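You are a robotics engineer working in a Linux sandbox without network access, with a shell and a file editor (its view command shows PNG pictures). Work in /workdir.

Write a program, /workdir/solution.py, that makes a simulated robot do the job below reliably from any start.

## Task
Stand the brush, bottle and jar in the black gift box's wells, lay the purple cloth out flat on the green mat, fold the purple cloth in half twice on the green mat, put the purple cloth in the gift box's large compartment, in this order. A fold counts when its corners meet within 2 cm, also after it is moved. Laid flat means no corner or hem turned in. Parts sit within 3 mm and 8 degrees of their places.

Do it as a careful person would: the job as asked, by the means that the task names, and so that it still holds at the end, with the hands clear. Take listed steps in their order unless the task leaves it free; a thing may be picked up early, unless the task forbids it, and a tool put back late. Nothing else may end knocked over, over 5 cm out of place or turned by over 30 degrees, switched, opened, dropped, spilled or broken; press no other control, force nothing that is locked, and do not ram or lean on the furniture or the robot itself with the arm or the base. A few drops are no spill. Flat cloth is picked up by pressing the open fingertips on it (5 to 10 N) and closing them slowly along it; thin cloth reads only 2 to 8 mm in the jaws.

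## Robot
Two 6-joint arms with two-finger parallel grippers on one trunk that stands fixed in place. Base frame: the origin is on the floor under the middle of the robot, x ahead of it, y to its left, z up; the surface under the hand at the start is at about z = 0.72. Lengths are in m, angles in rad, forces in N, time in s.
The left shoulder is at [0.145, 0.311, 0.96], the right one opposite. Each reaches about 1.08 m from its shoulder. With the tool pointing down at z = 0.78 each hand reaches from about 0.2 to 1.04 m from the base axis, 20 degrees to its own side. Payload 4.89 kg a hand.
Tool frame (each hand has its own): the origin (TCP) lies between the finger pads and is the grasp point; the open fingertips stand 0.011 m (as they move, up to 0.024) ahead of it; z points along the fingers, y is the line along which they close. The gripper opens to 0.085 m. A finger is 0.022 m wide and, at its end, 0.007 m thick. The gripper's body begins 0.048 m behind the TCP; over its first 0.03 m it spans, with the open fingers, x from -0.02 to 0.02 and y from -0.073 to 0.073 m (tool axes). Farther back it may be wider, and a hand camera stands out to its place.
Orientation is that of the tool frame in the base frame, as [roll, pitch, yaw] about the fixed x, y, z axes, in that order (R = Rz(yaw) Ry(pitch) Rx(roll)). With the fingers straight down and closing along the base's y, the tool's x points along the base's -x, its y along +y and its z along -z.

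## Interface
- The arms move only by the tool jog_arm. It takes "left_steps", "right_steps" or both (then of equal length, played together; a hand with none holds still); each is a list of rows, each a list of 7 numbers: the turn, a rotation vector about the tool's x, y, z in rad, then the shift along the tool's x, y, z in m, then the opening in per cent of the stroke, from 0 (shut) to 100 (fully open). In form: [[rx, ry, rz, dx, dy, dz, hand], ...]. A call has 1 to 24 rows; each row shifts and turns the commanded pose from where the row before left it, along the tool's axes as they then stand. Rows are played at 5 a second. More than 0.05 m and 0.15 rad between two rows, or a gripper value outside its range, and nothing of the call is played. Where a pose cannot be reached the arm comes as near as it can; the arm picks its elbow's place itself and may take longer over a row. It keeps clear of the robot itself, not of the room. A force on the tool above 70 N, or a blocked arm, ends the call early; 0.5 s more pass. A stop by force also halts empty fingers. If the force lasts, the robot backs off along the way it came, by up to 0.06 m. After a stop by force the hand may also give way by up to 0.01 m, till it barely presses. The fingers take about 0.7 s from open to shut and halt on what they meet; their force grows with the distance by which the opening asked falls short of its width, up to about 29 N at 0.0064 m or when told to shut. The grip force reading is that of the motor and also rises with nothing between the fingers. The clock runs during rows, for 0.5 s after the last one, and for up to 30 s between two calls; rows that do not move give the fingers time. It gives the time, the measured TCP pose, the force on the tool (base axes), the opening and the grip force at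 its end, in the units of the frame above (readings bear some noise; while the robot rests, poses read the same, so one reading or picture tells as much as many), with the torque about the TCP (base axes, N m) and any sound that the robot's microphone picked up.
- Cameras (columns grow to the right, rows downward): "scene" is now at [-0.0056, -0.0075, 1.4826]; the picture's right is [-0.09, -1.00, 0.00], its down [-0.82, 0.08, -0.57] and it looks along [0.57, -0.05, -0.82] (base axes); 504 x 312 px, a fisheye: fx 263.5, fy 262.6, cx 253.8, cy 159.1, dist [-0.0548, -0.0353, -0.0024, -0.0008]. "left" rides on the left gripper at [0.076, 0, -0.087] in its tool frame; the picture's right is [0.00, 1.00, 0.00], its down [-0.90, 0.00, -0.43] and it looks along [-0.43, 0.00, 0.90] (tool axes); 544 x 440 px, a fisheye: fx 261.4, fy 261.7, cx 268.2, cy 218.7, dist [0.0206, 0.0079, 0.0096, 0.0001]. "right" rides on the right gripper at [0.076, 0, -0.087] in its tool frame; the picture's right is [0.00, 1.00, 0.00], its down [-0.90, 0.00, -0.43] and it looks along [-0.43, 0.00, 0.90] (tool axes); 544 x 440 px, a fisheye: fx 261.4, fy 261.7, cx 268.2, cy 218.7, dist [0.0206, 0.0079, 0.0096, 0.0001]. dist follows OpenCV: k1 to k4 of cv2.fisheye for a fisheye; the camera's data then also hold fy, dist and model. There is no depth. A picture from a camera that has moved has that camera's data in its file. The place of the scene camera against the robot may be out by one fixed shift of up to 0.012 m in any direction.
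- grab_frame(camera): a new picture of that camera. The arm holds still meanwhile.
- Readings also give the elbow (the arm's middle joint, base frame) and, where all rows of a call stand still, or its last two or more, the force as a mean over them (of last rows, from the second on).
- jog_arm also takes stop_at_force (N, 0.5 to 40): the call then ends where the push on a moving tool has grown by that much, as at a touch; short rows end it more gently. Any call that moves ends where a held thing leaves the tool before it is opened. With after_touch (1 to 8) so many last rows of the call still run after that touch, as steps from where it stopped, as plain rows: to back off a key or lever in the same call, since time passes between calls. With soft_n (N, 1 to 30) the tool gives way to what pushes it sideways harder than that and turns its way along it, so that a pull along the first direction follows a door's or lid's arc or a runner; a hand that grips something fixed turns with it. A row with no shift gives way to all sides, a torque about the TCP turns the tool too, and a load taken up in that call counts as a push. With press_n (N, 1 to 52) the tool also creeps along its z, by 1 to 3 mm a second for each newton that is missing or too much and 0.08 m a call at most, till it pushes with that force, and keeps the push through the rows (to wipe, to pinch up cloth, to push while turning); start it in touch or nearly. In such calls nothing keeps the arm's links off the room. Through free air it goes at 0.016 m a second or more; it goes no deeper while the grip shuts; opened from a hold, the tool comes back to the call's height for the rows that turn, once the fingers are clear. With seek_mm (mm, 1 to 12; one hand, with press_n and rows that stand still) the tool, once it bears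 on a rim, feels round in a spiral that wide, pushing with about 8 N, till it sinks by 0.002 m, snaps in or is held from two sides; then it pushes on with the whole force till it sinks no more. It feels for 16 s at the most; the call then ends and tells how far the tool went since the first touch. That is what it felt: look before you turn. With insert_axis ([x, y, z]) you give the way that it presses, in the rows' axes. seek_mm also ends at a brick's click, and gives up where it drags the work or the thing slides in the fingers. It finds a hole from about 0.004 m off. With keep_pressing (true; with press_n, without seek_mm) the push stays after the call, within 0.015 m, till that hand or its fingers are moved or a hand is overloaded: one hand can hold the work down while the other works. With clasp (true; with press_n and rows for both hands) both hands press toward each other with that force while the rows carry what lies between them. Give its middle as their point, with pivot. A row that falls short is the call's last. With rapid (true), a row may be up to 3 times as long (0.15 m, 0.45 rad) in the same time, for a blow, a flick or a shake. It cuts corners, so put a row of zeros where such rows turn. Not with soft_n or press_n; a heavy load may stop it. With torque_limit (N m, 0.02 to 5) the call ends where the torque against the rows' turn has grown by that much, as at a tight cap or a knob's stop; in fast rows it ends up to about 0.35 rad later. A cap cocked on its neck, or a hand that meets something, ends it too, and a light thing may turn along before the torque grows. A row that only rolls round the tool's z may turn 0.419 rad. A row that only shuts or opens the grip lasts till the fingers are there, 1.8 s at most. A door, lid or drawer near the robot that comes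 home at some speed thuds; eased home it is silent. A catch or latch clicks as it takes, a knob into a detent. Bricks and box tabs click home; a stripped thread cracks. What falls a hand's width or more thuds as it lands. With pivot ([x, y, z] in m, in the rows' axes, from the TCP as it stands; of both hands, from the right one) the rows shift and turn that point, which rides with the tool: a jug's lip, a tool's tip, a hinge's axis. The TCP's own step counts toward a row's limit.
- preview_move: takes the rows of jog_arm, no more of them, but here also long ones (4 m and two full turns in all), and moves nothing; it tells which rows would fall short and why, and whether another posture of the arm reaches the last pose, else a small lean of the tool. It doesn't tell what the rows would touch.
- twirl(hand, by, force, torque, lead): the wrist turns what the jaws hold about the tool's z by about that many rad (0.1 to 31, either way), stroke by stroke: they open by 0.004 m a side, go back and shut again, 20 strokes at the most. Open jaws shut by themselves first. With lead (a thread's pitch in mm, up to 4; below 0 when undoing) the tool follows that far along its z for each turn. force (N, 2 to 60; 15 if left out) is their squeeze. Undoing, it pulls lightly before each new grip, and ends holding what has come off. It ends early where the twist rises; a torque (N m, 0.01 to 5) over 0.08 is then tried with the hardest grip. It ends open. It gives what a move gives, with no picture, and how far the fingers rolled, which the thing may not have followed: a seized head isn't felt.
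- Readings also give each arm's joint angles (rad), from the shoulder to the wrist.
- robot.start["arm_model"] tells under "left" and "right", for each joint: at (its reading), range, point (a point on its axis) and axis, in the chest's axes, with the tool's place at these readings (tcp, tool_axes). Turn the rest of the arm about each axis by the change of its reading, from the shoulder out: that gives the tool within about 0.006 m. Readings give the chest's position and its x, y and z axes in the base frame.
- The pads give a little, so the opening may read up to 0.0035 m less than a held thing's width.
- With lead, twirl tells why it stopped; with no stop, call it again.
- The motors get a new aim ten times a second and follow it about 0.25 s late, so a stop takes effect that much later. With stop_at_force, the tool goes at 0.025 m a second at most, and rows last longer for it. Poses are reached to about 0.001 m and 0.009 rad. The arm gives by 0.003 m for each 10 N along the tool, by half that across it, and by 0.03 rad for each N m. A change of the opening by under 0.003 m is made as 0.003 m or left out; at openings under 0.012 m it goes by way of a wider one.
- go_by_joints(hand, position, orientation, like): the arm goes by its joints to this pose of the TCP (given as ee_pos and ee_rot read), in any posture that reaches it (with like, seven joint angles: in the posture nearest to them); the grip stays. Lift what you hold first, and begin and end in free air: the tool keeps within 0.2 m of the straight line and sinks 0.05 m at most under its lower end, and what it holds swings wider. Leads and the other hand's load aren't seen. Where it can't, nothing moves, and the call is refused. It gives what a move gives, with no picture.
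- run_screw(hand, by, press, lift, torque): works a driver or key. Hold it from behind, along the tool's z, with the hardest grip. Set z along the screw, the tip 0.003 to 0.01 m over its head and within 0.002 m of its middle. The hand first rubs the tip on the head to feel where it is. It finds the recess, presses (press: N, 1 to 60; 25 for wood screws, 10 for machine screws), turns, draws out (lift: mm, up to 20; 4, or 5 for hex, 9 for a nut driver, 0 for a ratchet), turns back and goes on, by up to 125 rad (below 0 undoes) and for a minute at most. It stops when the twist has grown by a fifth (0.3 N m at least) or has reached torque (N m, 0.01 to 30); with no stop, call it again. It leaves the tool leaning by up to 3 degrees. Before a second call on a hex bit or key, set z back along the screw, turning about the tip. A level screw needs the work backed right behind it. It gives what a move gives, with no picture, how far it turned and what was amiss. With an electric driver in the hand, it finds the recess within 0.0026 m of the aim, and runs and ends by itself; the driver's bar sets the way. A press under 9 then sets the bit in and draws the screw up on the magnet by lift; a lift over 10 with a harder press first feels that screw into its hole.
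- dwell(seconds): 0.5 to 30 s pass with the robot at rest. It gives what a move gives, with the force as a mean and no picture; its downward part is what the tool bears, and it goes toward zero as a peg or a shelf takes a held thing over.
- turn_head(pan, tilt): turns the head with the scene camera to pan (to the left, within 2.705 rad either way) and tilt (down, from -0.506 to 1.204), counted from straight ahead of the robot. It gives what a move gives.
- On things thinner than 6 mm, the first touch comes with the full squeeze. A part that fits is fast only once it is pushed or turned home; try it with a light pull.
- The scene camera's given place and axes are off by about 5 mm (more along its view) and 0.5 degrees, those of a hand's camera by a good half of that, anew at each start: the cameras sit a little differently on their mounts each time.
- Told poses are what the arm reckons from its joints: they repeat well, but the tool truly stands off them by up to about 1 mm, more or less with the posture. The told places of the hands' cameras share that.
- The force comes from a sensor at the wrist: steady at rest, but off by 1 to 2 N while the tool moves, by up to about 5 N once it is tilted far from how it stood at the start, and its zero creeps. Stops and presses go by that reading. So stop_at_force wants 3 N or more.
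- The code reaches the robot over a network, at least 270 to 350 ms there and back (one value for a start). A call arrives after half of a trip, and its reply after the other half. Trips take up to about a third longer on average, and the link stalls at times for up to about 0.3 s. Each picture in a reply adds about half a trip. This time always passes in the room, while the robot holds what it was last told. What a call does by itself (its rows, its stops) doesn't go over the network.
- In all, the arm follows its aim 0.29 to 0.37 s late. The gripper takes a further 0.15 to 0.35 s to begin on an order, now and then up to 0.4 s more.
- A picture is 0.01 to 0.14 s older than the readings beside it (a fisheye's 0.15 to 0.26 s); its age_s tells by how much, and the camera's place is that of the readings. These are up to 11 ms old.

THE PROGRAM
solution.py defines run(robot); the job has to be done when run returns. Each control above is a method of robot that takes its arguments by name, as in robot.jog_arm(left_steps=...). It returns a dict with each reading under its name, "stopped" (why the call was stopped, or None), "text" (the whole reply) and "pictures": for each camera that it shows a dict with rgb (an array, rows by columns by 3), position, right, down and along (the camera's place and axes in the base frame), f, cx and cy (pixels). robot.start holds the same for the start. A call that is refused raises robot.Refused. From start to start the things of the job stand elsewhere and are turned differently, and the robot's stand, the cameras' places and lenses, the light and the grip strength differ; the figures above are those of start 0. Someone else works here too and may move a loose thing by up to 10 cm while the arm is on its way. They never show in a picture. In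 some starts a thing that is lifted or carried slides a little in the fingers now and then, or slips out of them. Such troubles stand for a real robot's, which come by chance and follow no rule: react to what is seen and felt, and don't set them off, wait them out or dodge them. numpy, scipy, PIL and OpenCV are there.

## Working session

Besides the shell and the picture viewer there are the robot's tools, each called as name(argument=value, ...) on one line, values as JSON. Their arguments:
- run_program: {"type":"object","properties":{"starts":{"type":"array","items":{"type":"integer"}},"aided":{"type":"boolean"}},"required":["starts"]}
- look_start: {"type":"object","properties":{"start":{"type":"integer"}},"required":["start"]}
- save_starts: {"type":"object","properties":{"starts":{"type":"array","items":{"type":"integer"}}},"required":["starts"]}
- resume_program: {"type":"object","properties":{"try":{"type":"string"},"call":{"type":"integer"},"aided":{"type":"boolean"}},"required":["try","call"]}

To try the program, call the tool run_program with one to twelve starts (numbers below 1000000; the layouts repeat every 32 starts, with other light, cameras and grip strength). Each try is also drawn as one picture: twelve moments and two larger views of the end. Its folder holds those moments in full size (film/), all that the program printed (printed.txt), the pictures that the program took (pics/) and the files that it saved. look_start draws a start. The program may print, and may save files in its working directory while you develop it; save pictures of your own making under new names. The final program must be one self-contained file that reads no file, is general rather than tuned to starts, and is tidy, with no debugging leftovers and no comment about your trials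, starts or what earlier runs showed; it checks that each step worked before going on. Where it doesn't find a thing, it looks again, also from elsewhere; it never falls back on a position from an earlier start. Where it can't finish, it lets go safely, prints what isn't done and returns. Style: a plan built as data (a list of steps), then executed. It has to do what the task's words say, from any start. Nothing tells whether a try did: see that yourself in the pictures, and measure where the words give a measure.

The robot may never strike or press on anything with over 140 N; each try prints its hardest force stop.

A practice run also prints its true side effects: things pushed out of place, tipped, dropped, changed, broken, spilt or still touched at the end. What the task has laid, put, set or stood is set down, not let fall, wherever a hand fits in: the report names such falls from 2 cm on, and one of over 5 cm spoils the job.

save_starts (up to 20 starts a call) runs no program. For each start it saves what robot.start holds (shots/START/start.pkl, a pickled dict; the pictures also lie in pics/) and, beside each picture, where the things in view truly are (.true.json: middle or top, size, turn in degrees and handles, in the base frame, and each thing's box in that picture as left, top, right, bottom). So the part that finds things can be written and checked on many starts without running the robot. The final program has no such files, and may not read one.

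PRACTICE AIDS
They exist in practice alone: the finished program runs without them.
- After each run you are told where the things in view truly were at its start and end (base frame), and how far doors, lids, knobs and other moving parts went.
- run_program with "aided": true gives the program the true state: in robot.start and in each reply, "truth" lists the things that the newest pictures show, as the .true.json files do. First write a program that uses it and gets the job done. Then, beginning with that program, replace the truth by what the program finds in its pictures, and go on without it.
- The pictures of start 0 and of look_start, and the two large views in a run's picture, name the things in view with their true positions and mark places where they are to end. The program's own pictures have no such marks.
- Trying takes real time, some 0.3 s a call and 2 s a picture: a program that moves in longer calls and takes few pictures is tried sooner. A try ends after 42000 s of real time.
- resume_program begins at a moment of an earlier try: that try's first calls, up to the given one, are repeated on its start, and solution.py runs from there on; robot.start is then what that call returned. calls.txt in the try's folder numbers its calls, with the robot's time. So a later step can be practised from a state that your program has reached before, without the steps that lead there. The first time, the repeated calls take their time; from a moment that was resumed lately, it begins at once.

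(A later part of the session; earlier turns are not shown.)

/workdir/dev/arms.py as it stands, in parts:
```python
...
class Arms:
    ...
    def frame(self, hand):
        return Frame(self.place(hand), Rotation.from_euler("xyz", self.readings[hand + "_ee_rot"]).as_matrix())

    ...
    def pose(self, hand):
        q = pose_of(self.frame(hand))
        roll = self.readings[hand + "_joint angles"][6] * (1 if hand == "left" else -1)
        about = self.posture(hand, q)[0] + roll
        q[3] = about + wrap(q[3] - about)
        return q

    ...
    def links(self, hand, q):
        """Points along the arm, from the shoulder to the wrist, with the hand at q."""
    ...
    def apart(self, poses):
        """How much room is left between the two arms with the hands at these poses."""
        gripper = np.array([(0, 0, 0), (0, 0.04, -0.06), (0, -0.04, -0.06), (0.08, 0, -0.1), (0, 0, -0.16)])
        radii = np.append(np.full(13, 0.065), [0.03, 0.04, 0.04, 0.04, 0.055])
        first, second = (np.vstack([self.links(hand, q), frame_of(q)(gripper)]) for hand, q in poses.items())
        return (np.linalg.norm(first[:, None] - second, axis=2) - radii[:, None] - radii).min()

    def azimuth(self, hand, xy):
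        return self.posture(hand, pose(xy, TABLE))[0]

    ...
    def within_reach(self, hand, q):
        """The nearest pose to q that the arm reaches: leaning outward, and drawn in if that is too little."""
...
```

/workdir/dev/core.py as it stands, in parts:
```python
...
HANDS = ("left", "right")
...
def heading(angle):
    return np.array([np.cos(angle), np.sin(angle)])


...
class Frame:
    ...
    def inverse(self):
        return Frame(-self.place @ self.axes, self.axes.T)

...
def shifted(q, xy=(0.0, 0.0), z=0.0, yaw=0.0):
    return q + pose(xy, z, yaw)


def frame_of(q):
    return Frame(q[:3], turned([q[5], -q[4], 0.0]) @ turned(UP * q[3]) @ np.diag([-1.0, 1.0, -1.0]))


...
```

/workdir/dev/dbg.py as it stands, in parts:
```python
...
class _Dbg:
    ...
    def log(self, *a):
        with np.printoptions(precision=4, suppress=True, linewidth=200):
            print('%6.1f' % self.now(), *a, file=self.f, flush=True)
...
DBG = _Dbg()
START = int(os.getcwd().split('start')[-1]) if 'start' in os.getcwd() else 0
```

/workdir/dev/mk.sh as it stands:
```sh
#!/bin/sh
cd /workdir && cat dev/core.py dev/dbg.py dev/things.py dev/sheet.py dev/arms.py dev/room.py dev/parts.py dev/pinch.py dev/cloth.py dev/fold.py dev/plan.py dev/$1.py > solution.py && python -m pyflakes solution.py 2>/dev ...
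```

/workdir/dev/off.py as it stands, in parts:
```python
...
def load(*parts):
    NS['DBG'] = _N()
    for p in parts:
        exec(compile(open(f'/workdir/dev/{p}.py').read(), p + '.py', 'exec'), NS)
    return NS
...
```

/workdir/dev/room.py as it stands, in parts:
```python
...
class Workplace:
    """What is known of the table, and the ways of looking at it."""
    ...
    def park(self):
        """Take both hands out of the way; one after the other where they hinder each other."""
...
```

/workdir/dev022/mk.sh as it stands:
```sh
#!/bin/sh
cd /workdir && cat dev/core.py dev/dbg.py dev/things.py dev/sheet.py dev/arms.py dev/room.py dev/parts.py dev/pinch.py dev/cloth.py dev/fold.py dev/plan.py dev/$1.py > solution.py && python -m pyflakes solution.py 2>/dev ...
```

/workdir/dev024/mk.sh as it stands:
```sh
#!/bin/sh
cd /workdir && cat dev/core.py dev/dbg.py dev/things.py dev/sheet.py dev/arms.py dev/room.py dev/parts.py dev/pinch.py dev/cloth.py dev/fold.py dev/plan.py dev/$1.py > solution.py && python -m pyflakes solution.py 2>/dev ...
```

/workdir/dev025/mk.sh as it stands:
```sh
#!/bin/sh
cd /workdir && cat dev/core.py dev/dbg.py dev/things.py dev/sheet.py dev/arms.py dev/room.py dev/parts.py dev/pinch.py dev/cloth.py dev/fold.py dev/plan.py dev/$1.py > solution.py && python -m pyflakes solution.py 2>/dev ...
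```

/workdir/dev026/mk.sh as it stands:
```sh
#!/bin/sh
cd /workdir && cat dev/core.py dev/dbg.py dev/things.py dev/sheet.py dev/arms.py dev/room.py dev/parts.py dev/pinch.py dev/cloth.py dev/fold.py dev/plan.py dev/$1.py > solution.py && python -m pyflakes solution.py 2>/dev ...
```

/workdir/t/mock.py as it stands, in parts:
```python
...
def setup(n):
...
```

run_program(starts=[179,147], aided=true)

```text
start 179: the program ran to its end; ended at 144 s after 53 calls; force stops 0; side effects: none; picture: runs/028_start179/film.png
truly, at the start (base frame, m): black gift box middle [0.73, -0.039, 0.743], turned 92.0 degrees; velvet brush middle [0.917, -0.118, 0.743], turned -169.0 degrees; cleaner bottle middle [0.937, 0.0, 0.766], turned 154.0 degrees; stylus gel jar middle [0.9, 0.094, 0.74], turned -51.0 degrees; purple cloth middle [0.58, -0.675, 0.74], its own corners [[0.721, -0.648, 0.727], [0.583, -0.673, 0.721], [0.52, -0.789, 0.721], [0.568, -0.591, 0.721]], 29% lying open; green mat top [0.81, -0.36, 0.72], turned 90.0 degrees; gift box's large compartment top [0.731, -0.084, 0.732], turned 92.0 degrees; paperback book middle [0.578, 0.53, 0.93], turned 90.0 degrees; paperback book middle [0.583, 0.532, 0.906], turned 94.0 degrees; paperback book middle [0.578, 0.527, 0.879], turned 91.0 degrees; paperback book middle [0.578, 0.528, 0.852], turned 91.0 degrees; orange t-shirt middle [0.509, 0.252, 0.752], its own corners (two of the hem, then the upper outer ends) [[0.505, 0.331, 0.721], [0.513, 0.259, 0.721], [0.411, 0.203, 0.721], [0.586, 0.307, 0.721]], the middle of its top edge [0.487, 0.168, 0.725], 20% lying open
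truly, at the end (base frame, m): black gift box middle [0.73, -0.039, 0.743], turned 92.0 degrees; velvet brush middle [0.917, -0.118, 0.743], turned -169.0 degrees; cleaner bottle middle [0.937, 0.0, 0.766], turned 154.0 degrees; stylus gel jar middle [0.9, 0.094, 0.74], turned -51.0 degrees; purple cloth middle [0.58, -0.675, 0.74], its own corners [[0.721, -0.648, 0.727], [0.583, -0.673, 0.721], [0.52, -0.789, 0.721], [0.568, -0.591, 0.721]], 29% lying open; green mat top [0.81, -0.36, 0.72], turned 90.0 degrees; gift box's large compartment top [0.731, -0.084, 0.732], turned 92.0 degrees; paperback book middle [0.578, 0.53, 0.93], turned 90.0 degrees; paperback book middle [0.583, 0.532, 0.906], turned 94.0 degrees; paperback book middle [0.578, 0.527, 0.879], turned 91.0 degrees; paperback book middle [0.578, 0.528, 0.852], turned 91.0 degrees

start 147: the program ran to its end; ended at 181 s after 67 calls; force stops 0; side effects: none; picture: runs/028_start147/film.png
truly, at the start (base frame, m): black gift box middle [0.73, -0.039, 0.743], turned 92.0 degrees; velvet brush middle [0.917, -0.118, 0.743], turned -169.0 degrees; cleaner bottle middle [0.937, 0.0, 0.766], turned 154.0 degrees; stylus gel jar middle [0.9, 0.094, 0.74], turned -51.0 degrees; purple cloth middle [0.58, -0.675, 0.74], its own corners [[0.721, -0.648, 0.727], [0.583, -0.673, 0.721], [0.52, -0.789, 0.721], [0.568, -0.591, 0.721]], 29% lying open; green mat top [0.81, -0.36, 0.72], turned 90.0 degrees; gift box's large compartment top [0.731, -0.084, 0.732], turned 92.0 degrees; care set board middle [0.801, 0.002, 0.724], turned 99.0 degrees; orange t-shirt middle [0.509, 0.252, 0.752], its own corners (two of the hem, then the upper outer ends) [[0.505, 0.331, 0.721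], [0.513, 0.259, 0.721], [0.411, 0.203, 0.721], [0.586, 0.307, 0.721]], the middle of its top edge [0.487, 0.168, 0.725], 20% lying open
truly, at the end (base frame, m): black gift box middle [0.73, -0.039, 0.743], turned 92.0 degrees; velvet brush middle [0.917, -0.118, 0.743], turned -169.0 degrees; cleaner bottle middle [0.937, 0.0, 0.766], turned 154.0 degrees; stylus gel jar middle [0.9, 0.094, 0.74], turned -51.0 degrees; purple cloth middle [0.58, -0.675, 0.74], its own corners [[0.721, -0.648, 0.727], [0.583, -0.673, 0.721], [0.52, -0.789, 0.721], [0.568, -0.591, 0.721]], 29% lying open; green mat top [0.81, -0.36, 0.72], turned 90.0 degrees; gift box's large compartment top [0.731, -0.084, 0.732], turned 92.0 degrees; paperback book middle [0.578, 0.53, 0.93], turned 90.0 degrees; paperback book middle [0.583, 0.532, 0.906], turned 94.0 degrees; paperback book middle [0.578, 0.527, 0.879], turned 91.0 degrees; paperback book middle [0.578, 0.528, 0.852], turned 91.0 degrees
```

```bash
cd /workdir; for d in runs/028_*; do echo $d; cut -c1-900 $d/log.txt | sed 's/array//g; s/  */ /g'; done
```

```text
runs/028_start147
 11.0 mat [ 0.808 -0.344] out [ 1. -0.] box 0.7195603251457214 [ 0.728 -0.039 0.728]
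 23.3 TRY [ 0.7776 -0.3547] 1.15 {'left': ([ 0.6389, -0.3603, 0.743 , 0.04 , 0.7194, 0.0288]), 'right': ([ 0.9025, -0.3497, 0.741 , 0.04 , 0. , 0. ])}
 37.0 ok 0.074
 43.0 SHORT {'left': (([ 0.59 , -0.021, 0.948, 0.026, 0.482, 0.019]), ([0.5 , 0.42, 1.18, 0. , 0. , 0. ])), 'right': (([ 0.767, -0.585, 0.98 , 0.023, -0.002, 0.004]), ([ 0.5 , -0.81, 1.18, 0. , 0. , 0. ]))} 0.274 []
 72.8 TRY [ 0.7579 -0.3587] 0.9 {'left': ([ 0.6205, -0.3657, 0.7434, 0.0503, 0.6392, 0.0322]), 'right': ([ 0.8828, -0.3525, 0.741 , 0.0503, 0. , 0. ])}
 87.0 ok 0.065
 93.1 SHORT {'left': (([0.571, 0.003, 0.95 , 0.034, 0.401, 0.014]), ([0.5 , 0.42, 1.18, 0. , 0. , 0. ])), 'right': (([ 0.744, -0.603, 0.979, 0.034, -0. , 0.006]), ([ 0.5 , -0.81, 1.18, 0. , 0. , 0. ]))} 0.3 []
 122.7 TRY [ 0.7544 -0.3588] 0.94 {'left': ([ 0.6183, -0.3637, 0.7436, 0.0363, 0.5596, 0.0203]), 'right': ([ 0.8793, -0.3543, 0.741 , 0.0363, 0. , 0. ])}
 136.8 ok 0.055
 157.9 TRY [ 0.7508 -0.3594] 0.93 {'left': ([ 0.6148, -0.365 , 0.7436, 0.041 , 0.5595, 0.023 ]), 'right': ([ 0.8757, -0.3543, 0.741 , 0.041 , 0. , 0. ])}
 172.2 ok 0.055
runs/028_start179
 10.1 mat [ 0.814 -0.358] out [ 1. -0.] box 0.7300583720207214 [ 0.729 -0.043 0.728]
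 22.3 TRY [ 0.7573 -0.3575] 0.94 {'left': ([ 0.6194, -0.3662, 0.7432, 0.0634, 0.6786, 0.0431]), 'right': ([ 0.8821, -0.3496, 0.741 , 0.0634, 0. , 0. ])}
 35.9 ok 0.073
 57.3 TRY [ 0.751 -0.3591] 0.97 {'left': ([ 0.6157, -0.3633, 0.7437, 0.0307, 0.5198, 0.0159]), 'right': ([ 0.876 , -0.3553, 0.741 , 0.0307, 0. , 0. ])}
 65.9 SHORT {'left': (([ 0.614, -0.244, 1.014, 0.029, 0.524, 0.018]), ([ 0.616, -0.363, 0.814, 0.031, 0.52 , 0.016])), 'right': (([ 0.877, -0.475, 0.86 , 0.028, -0. , 0.004]), ([ 0.876, -0.355, 0.811, 0.031, 0. , 0. ]))} 0.012 ['left hand out of reach, approached as far as the arm can: row 1 (row 1: the arm would meet the other arm; short by 0.04 m and 0.0 rad)']
 65.9 TROUBLE an arm was held up on its way 0.012 [([ 0.6143, -0.2436, 1.0139, 0.0286, 0.5237, 0.0182]), ([ 0.8769, -0.4752, 0.8597, 0.0276, -0.0001, 0.0036])] ['run', 'approach', 'bring', 'move']
 84.8 TRY [ 0.7526 -0.358 ] 0.93 {'left': ([ 0.6165, -0.3635, 0.7436, 0.0407, 0.5595, 0.0228]), 'right': ([ 0.8775, -0.3529, 0.741 , 0.0407, 0. , 0. ])}
 98.5 ok 0.056
 119.8 TRY [ 0.7576 -0.3615] 0.84 {'left': ([ 0.6208, -0.365 , 0.7435, 0.0252, 0.5998, 0.0151]), 'right': ([ 0.8826, -0.3584, 0.741 , 0.0252, 0. , 0. ])}
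 134.3 ok 0.062
```

```bash
cd /workdir; cat > dev/e23.py <<'E'

V = {}


def run(robot):
    try:
        room = Workplace(robot)
        DBG.arms = arms = room.arms
        room.park(); rng = np.random.default_rng(START); data = []
        while len(data) < 260:
            far = rng.random() < 0.6
            c = np.array([rng.uniform(0.5, 0.85), rng.uniform(-0.45, -0.1)]) if far else np.array([rng.uniform(0.38, 0.7), rng.uniform(-0.15, 0.2)])
            d = heading(rng.uniform(-0.3, np.pi + 0.3)) * rng.uniform(0.03, 0.14); z = rng.choice([0.75, 0.8, 0.87, 0.95, 1.05, 1.1])
            end = {}
            for h, s in zip(HANDS, (1, -1)):
                xy = c + s * d
                end[h] = pose(xy, z if rng.random() < 0.7 else rng.uniform(0.75, 1.1), arms.azimuth(h, xy) + rng.uniform(-2.6, 2.6), rng.normal(size=2) * 0.12 * (rng.random() < 0.4))
            line = [{h: arms.within_reach(h, shifted(end[h], (0, s * k))) for h, s in zip(HANDS, (1, -1))} for k in np.linspace(0.3, -0.06, 61)]
            gaps = np.array([arms.apart(p) for p in line])
            if gaps[0] < 0.1 or gaps.min() > 0.0: continue
            first = int(np.argmax(gaps < 0.085)); line = line[first:first + 20]
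            now = {h: arms.pose(h) for h in HANDS}
            out = {h: arms.within_reach(h, shifted(line[0][h], (0, s * 0.2))) for h, s in zip(HANDS, (1, -1))}
            seq = [{h: now[h] + (out[h] - now[h]) * k for h in HANDS} for k in (1 / 3, 2 / 3, 1)] + line
            rows = {}
            for h in HANDS:
                before, rows[h + "_steps"] = arms.frame(h), []
                for p in seq:
                    step = before.inverse() * frame_of(p[h]); before = frame_of(p[h])
                    rows[h + "_steps"].append([*Rotation.from_matrix(step.axes).as_rotvec(), *step.place, 50])
            try:
                r = robot.preview_move(**rows)
            except robot.Refused as e:
                DBG.log("refused", e); data.append(None); continue
            data.append((seq, r["text"]))
        pickle.dump(data, open("guard.pkl", "wb"))
    except Exception:
        DBG.log(traceback.format_exc()); print('crash')
E
sh dev/mk.sh e23
```

```text
(no output)
```

run_program(starts=[179,147])

```text
start 179: the program ran to its end; ended at 126 s after 261 calls; force stops 0; side effects: none; picture: runs/029_start179/film.png
truly, at the start (base frame, m): black gift box middle [0.73, -0.039, 0.743], turned 92.0 degrees; velvet brush middle [0.917, -0.118, 0.743], turned -169.0 degrees; cleaner bottle middle [0.937, 0.0, 0.766], turned 154.0 degrees; stylus gel jar middle [0.9, 0.094, 0.74], turned -51.0 degrees; purple cloth middle [0.58, -0.675, 0.74], its own corners [[0.721, -0.648, 0.727], [0.583, -0.673, 0.721], [0.52, -0.789, 0.721], [0.568, -0.591, 0.721]], 29% lying open; green mat top [0.81, -0.36, 0.72], turned 90.0 degrees; gift box's large compartment top [0.731, -0.084, 0.732], turned 92.0 degrees; paperback book middle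 [0.578, 0.53, 0.93], turned 90.0 degrees; paperback book middle [0.583, 0.532, 0.906], turned 94.0 degrees; paperback book middle [0.578, 0.527, 0.879], turned 91.0 degrees; paperback book middle [0.578, 0.528, 0.852], turned 91.0 degrees; orange t-shirt middle [0.509, 0.252, 0.752], its own corners (two of the hem, then the upper outer ends) [[0.505, 0.331, 0.721], [0.513, 0.259, 0.721], [0.411, 0.203, 0.721], [0.586, 0.307, 0.721]], the middle of its top edge [0.487, 0.168, 0.725], 20% lying open
truly, at the end (base frame, m): black gift box middle [0.73, -0.039, 0.743], turned 92.0 degrees; velvet brush middle [0.917, -0.118, 0.743], turned -169.0 degrees; cleaner bottle middle [0.937, 0.0, 0.766], turned 154.0 degrees; stylus gel jar middle [0.9, 0.094, 0.74], turned -51.0 degrees; purple cloth middle [0.58, -0.675, 0.74], its own corners [[0.721, -0.648, 0.727], [0.583, -0.673, 0.721], [0.52, -0.789, 0.721], [0.568, -0.591, 0.721]], 29% lying open; green mat top [0.81, -0.36, 0.72], turned 90.0 degrees; gift box's large compartment top [0.731, -0.084, 0.732], turned 92.0 degrees; paperback book middle [0.578, 0.53, 0.93], turned 90.0 degrees; paperback book middle [0.583, 0.532, 0.906], turned 94.0 degrees; paperback book middle [0.578, 0.527, 0.879], turned 91.0 degrees; paperback book middle [0.578, 0.528, 0.852], turned 91.0 degrees

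start 147: the program ran to its end; ended at 121 s after 261 calls; force stops 0; side effects: none; picture: runs/029_start147/film.png
truly, at the start (base frame, m): black gift box middle [0.73, -0.039, 0.743], turned 92.0 degrees; velvet brush middle [0.917, -0.118, 0.743], turned -169.0 degrees; cleaner bottle middle [0.937, 0.0, 0.766], turned 154.0 degrees; stylus gel jar middle [0.9, 0.094, 0.74], turned -51.0 degrees; purple cloth middle [0.58, -0.675, 0.74], its own corners [[0.721, -0.648, 0.727], [0.583, -0.673, 0.721], [0.52, -0.789, 0.721], [0.568, -0.591, 0.721]], 29% lying open; green mat top [0.81, -0.36, 0.72], turned 90.0 degrees; gift box's large compartment top [0.731, -0.084, 0.732], turned 92.0 degrees; care set board middle [0.801, 0.002, 0.724], turned 99.0 degrees; orange t-shirt middle [0.509, 0.252, 0.752], its own corners (two of the hem, then the upper outer ends) [[0.505, 0.331, 0.721], [0.513, 0.259, 0.721], [0.411, 0.203, 0.721], [0.586, 0.307, 0.721]], the middle of its top edge [0.487, 0.168, 0.725], 20% lying open
truly, at the end (base frame, m): black gift box middle [0.73, -0.039, 0.743], turned 92.0 degrees; velvet brush middle [0.917, -0.118, 0.743], turned -169.0 degrees; cleaner bottle middle [0.937, 0.0, 0.766], turned 154.0 degrees; stylus gel jar middle [0.9, 0.094, 0.74], turned -51.0 degrees; purple cloth middle [0.58, -0.675, 0.74], its own corners [[0.721, -0.648, 0.727], [0.583, -0.673, 0.721], [0.52, -0.789, 0.721], [0.568, -0.591, 0.721]], 29% lying open; green mat top [0.81, -0.36, 0.72], turned 90.0 degrees; gift box's large compartment top [0.731, -0.084, 0.732], turned 92.0 degrees; paperback book middle [0.578, 0.53, 0.93], turned 90.0 degrees; paperback book middle [0.583, 0.532, 0.906], turned 94.0 degrees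; paperback book middle [0.578, 0.527, 0.879], turned 91.0 degrees; paperback book middle [0.578, 0.528, 0.852], turned 91.0 degrees
```

```bash
cd /workdir; ls -d runs/029*; head -5 runs/029_*/log.txt | cut -c1-400; python - <<'E'
import pickle,glob
for f in glob.glob('/workdir/runs/029_*/guard.pkl'):
    d=[x for x in pickle.load(open(f,'rb')) if x]
    print(len(d))
    for s,t in d[:2]: print(t[:900]); print('--')
E
```

```text
runs/029_start147
runs/029_start179
==> runs/029_start147/log.txt <==

==> runs/029_start179/log.txt <==
260
every row is in reach
--
every row is in reach
--
260
every row is in reach
--
every row is in reach
--
```

```bash
cd /workdir; python - <<'E'
import pickle,glob,re,collections
c=collections.Counter(); ex={}
for f in glob.glob('/workdir/runs/029_*/guard.pkl'):
    for s,t in [x for x in pickle.load(open(f,'rb')) if x]:
        k=re.sub(r'[0-9.]+','N',t)[:110]; c[k]+=1; ex[k]=t
for k,n in c.most_common(8): print(n,ex[k][:500]); print('--')
E
```

```text
403 every row is in reach
--
80 left hand would fall short: row 22 (row 22: the arm would meet the other arm; short by 0.003 m and 0.017 rad; another posture of the arm reaches the last pose)
--
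31 right hand would fall short: row 19 (row 19: the arm would meet the other arm; short by 0.005 m and 0.0 rad; another posture of the arm reaches the last pose)
--
4 left hand would fall short: row 16 (row 16: the arm would meet the other arm; short by 0.004 m and 0.0 rad; no clear posture reaches the last pose from here; it does with the tool turned by [-0.192, -0.175, 0.0] rad about the base axes)
--
1 left hand would fall short: row 21, 22 (row 21: the arm would meet the other arm; short by 0.007 m and 0.07 rad; another posture of the arm reaches the last pose)
right hand would fall short: row 21 (row 21: the arm would meet the other arm; short by 0.006 m and 0.0 rad; another posture of the arm reaches the last pose)
--
1 right hand would fall short: row 17, 18, 19, 20, 21, 22, 23 (row 17: the arm would meet the other arm; short by 0.003 m and 0.0 rad; another posture of the arm reaches the last pose)
--
```

```bash
cd /workdir; cat > t/guard.py <<'E'
import sys; sys.argv=['x']
s=open('/workdir/t/mock.py').read().split("if __name__=='__main__':")[0]; exec(compile(s,'mock','exec'))
import re
T,r,room=setup(19); A=room.arms
G=np.array([(0, 0, 0), (0, 0.04, -0.06), (0, -0.04, -0.06), (0.08, 0, -0.1), (0, 0, -0.16)])
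R=np.append(np.full(13, 0.065), [0.03, 0.04, 0.04, 0.04, 0.055])
def pair(p):
    a,b=(np.vstack([A.links(h,q),frame_of(q)(G)]) for h,q in p.items())
    D=np.linalg.norm(a[:,None]-b,axis=2)-R[:,None]-R; return D.min(),np.unravel_index(D.argmin(),D.shape)
hit=[];free=[]
for f in glob.glob('/workdir/runs/029_*/guard.pkl'):
    for seq,t in [x for x in pickle.load(open(f,'rb')) if x]:
        m=re.findall(r'\(row (\d+): the arm would meet',t)
        if m:
            k=min(map(int,m))-1; hit.append((seq[k],k)); free+=[seq[k-1]] if k>3 else []
        else: free.append(min(seq[3:],key=A.apart))
if __name__=='__main__':
    H=sorted([(round(pair(p)[0],3),tuple(map(int,pair(p)[1])),k) for p,k in hit],reverse=True)
    print(len(H)); print(H)
    F=np.array([A.apart(p) for p in free]); print(np.percentile(F,[0,5,25,50,75,95]).round(3))
E
python t/guard.py
```

```text
117
[(np.float64(0.007), (11, 3), 20), (np.float64(-0.007), (17, 11), 14), (np.float64(-0.009), (14, 12), 14), (np.float64(-0.009), (13, 11), 14), (np.float64(-0.01), (14, 12), 11), (np.float64(-0.015), (12, 11), 21), (np.float64(-0.016), (11, 17), 14), (np.float64(-0.018), (14, 12), 12), (np.float64(-0.021), (11, 14), 13), (np.float64(-0.023), (14, 12), 15), (np.float64(-0.024), (12, 17), 17), (np.float64(-0.026), (12, 15), 15), (np.float64(-0.027), (14, 12), 14), (np.float64(-0.027), (11, 12), 19), (np.float64(-0.028), (12, 11), 22), (np.float64(-0.03), (12, 16), 19), (np.float64(-0.03), (12, 11), 16), (np.float64(-0.031), (16, 11), 21), (np.float64(-0.031), (13, 11), 14), (np.float64(-0.031), (12, 17), 17), (np.float64(-0.032), (17, 12), 15), (np.float64(-0.032), (16, 11), 15), (np.float64(-0.032), (12, 17), 19), (np.float64(-0.032), (12, 16), 15), (np.float64(-0.032), (11, 14), 16), (np.float64(-0.032), (11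, 12), 18), (np.float64(-0.033), (14, 12), 13), (np.float64(-0.033), (12, 16), 14), (np.float64(-0.033), (12, 14), 20), (np.float64(-0.033), (12, 11), 15), (np.float64(-0.034), (11, 12), 15), (np.float64(-0.035), (17, 11), 21), (np.float64(-0.035), (13, 12), 18), (np.float64(-0.035), (13, 11), 15), (np.float64(-0.035), (12, 15), 17), (np.float64(-0.035), (12, 11), 18), (np.float64(-0.036), (16, 12), 17), (np.float64(-0.036), (15, 15), 17), (np.float64(-0.036), (12, 12), 17), (np.float64(-0.036), (11, 15), 15), (np.float64(-0.037), (17, 11), 19), (np.float64(-0.037), (14, 12), 15), (np.float64(-0.037), (12, 11), 15), (np.float64(-0.037), (11, 12), 15), (np.float64(-0.038), (11, 17), 19), (np.float64(-0.039), (17, 16), 18), (np.float64(-0.039), (17, 11), 19), (np.float64(-0.039), (13, 11), 15), (np.float64(-0.039), (11, 16), 22), (np.float64(-0.04), (12, 17), 19), (np.float64(-0.04), (12, 12), 17), (np.float64(-0.04), (12, 11), 14), (np.float64(-0.041), (16, 12), 19), (np.float64(-0.041), (11, 17), 20), (np.float64(-0.042), (12, 12), 16), (np.float64(-0.043), (16, 16), 18), (np.float64(-0.043), (16, 11), 16), (np.float64(-0.043), (12, 12), 18), (np.float64(-0.043), (12, 12), 15), (np.float64(-0.043), (12, 11), 18), (np.float64(-0.043), (11, 12), 19), (np.float64(-0.044), (12, 16), 15), (np.float64(-0.044), (12, 12), 17), (np.float64(-0.044), (12, 11), 15), (np.float64(-0.044), (12, 11), 15), (np.float64(-0.045), (17, 17), 20), (np.float64(-0.045), (17, 11), 15), (np.float64(-0.045), (12, 11), 18), (np.float64(-0.045), (12, 11), 17), (np.float64(-0.045), (11, 16), 16), (np.float64(-0.046), (16, 12), 20), (np.float64(-0.046), (15, 14), 18), (np.float64(-0.046), (12, 16), 16), (np.float64(-0.046), (12, 12), 17), (np.float64(-0.046), (12, 11), 22), (np.float64(-0.046), (11, 12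), 20), (np.float64(-0.046), (11, 12), 19), (np.float64(-0.047), (12, 12), 16), (np.float64(-0.047), (12, 12), 15), (np.float64(-0.047), (12, 11), 19), (np.float64(-0.047), (12, 11), 15), (np.float64(-0.048), (15, 15), 15), (np.float64(-0.048), (12, 12), 16), (np.float64(-0.048), (11, 12), 17), (np.float64(-0.049), (14, 16), 19), (np.float64(-0.049), (12, 12), 15), (np.float64(-0.05), (12, 11), 20), (np.float64(-0.05), (12, 11), 19), (np.float64(-0.05), (12, 11), 15), (np.float64(-0.05), (11, 12), 22), (np.float64(-0.05), (11, 12), 20), (np.float64(-0.051), (12, 12), 15), (np.float64(-0.051), (12, 12), 14), (np.float64(-0.052), (15, 15), 20), (np.float64(-0.052), (15, 14), 17), (np.float64(-0.052), (13, 16), 15), (np.float64(-0.052), (12, 12), 17), (np.float64(-0.052), (12, 12), 15), (np.float64(-0.052), (12, 12), 14), (np.float64(-0.052), (12, 11), 21), (np.float64(-0.052), (12, 11), 16), (np.float64(-0.052), (12, 11), 15), (np.float64(-0.052), (11, 12), 15), (np.float64(-0.053), (12, 11), 19), (np.float64(-0.053), (12, 11), 18), (np.float64(-0.053), (12, 11), 15), (np.float64(-0.053), (11, 12), 19), (np.float64(-0.054), (12, 12), 17), (np.float64(-0.055), (16, 16), 17), (np.float64(-0.055), (15, 14), 22), (np.float64(-0.055), (12, 12), 16), (np.float64(-0.055), (12, 11), 20), (np.float64(-0.056), (12, 12), 15), (np.float64(-0.058), (15, 14), 18), (np.float64(-0.061), (17, 16), 22), (np.float64(-0.065), (15, 15), 15), (np.float64(-0.066), (14, 16), 19)]
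[-0.126 -0.095 -0.066 -0.041 -0.025 -0.003]
```

```bash
cd /workdir; cat > t/guard2.py <<'E'
s=open('/workdir/t/guard.py').read().split("if __name__=='__main__':\n    H=")[0]; exec(compile(s,'g','exec'))
stops=[dict(left=np.array([0.6143,-0.2436,1.0139,0.0286,0.5237,0.0182]),right=np.array([0.8769,-0.4752,0.8597,0.0276,0,0])),
dict(left=np.array([0.6636,-0.3041,0.8606,-3.2959,0.8263,-0.1273]),right=np.array([0.9309,-0.4645,0.859,-0.1416,0,0]))]
np.set_printoptions(precision=3,suppress=True,linewidth=200)
for p in stops:
    print(pair(p)); print(A.links('left',p['left'])[9:]); print(A.links('right',p['right'])[:6])
def elbow(p):
    a,b=(np.vstack([A.links(h,q),frame_of(q)(G)]) for h,q in p.items())
    D=np.linalg.norm(a[:,None]-b,axis=2)-R[:,None]-R; return min(D[:, :4].min(),D[:4].min())
print(sorted(round(elbow(p),3) for p in free)[:20])
# the approach in layout 19 that passed
for z in (0,0.07,0.12,0.2,0.27):
    p=dict(left=np.array([0.6157,-0.3633,0.7437+z,0.0307,0.5198,0.0159]),right=np.array([0.876,-0.3553,0.741+min(z,0.12),0.0307,0,0])); p={h:A.within_reach(h,q) for h,q in p.items()}
    print(z,pair(p),elbow(p))
E
python t/guard2.py
```

```text
(np.float64(0.011841793810496354), (np.int64(12), np.int64(3)))
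[[ 0.528 -0.089  1.188]
 [ 0.479 -0.134  1.188]
 [ 0.43  -0.179  1.188]
 [ 0.493 -0.248  1.223]]
[[ 0.09  -0.29   0.96 ]
 [ 0.199 -0.316  1.047]
 [ 0.308 -0.341  1.135]
 [ 0.416 -0.367  1.222]
 [ 0.386 -0.497  1.222]
 [ 0.459 -0.514  1.198]]
(np.float64(0.037538318414080035), (np.int64(12), np.int64(3)))
[[ 0.537 -0.132  0.959]
 [ 0.487 -0.176  0.959]
 [ 0.436 -0.219  0.959]
 [ 0.486 -0.277  1.023]]
[[ 0.087 -0.29   0.96 ]
 [ 0.209 -0.315  1.027]
 [ 0.332 -0.34   1.094]
 [ 0.454 -0.366  1.161]
 [ 0.427 -0.496  1.161]
 [ 0.503 -0.512  1.149]]
[np.float64(0.011), np.float64(0.011), np.float64(0.011), np.float64(0.013), np.float64(0.018), np.float64(0.029), np.float64(0.037), np.float64(0.041), np.float64(0.044), np.float64(0.051), np.float64(0.059), np.float64(0.06), np.float64(0.062), np.float64(0.066), np.float64(0.069), np.float64(0.071), np.float64(0.071), np.float64(0.072), np.float64(0.078), np.float64(0.078)]
0 (np.float64(0.055565896038290985), (np.int64(12), np.int64(6))) 0.09026160654385981
0.07 (np.float64(0.03279803544125906), (np.int64(12), np.int64(6))) 0.060317793316814555
0.12 (np.float64(0.015573583431159), (np.int64(12), np.int64(6))) 0.04250000808490198
0.2 (np.float64(-0.01923479359653346), (np.int64(12), np.int64(5))) -0.012898315017055781
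0.27 (np.float64(-0.058859762415343075), (np.int64(11), np.int64(3))) -0.058859762415343075
```

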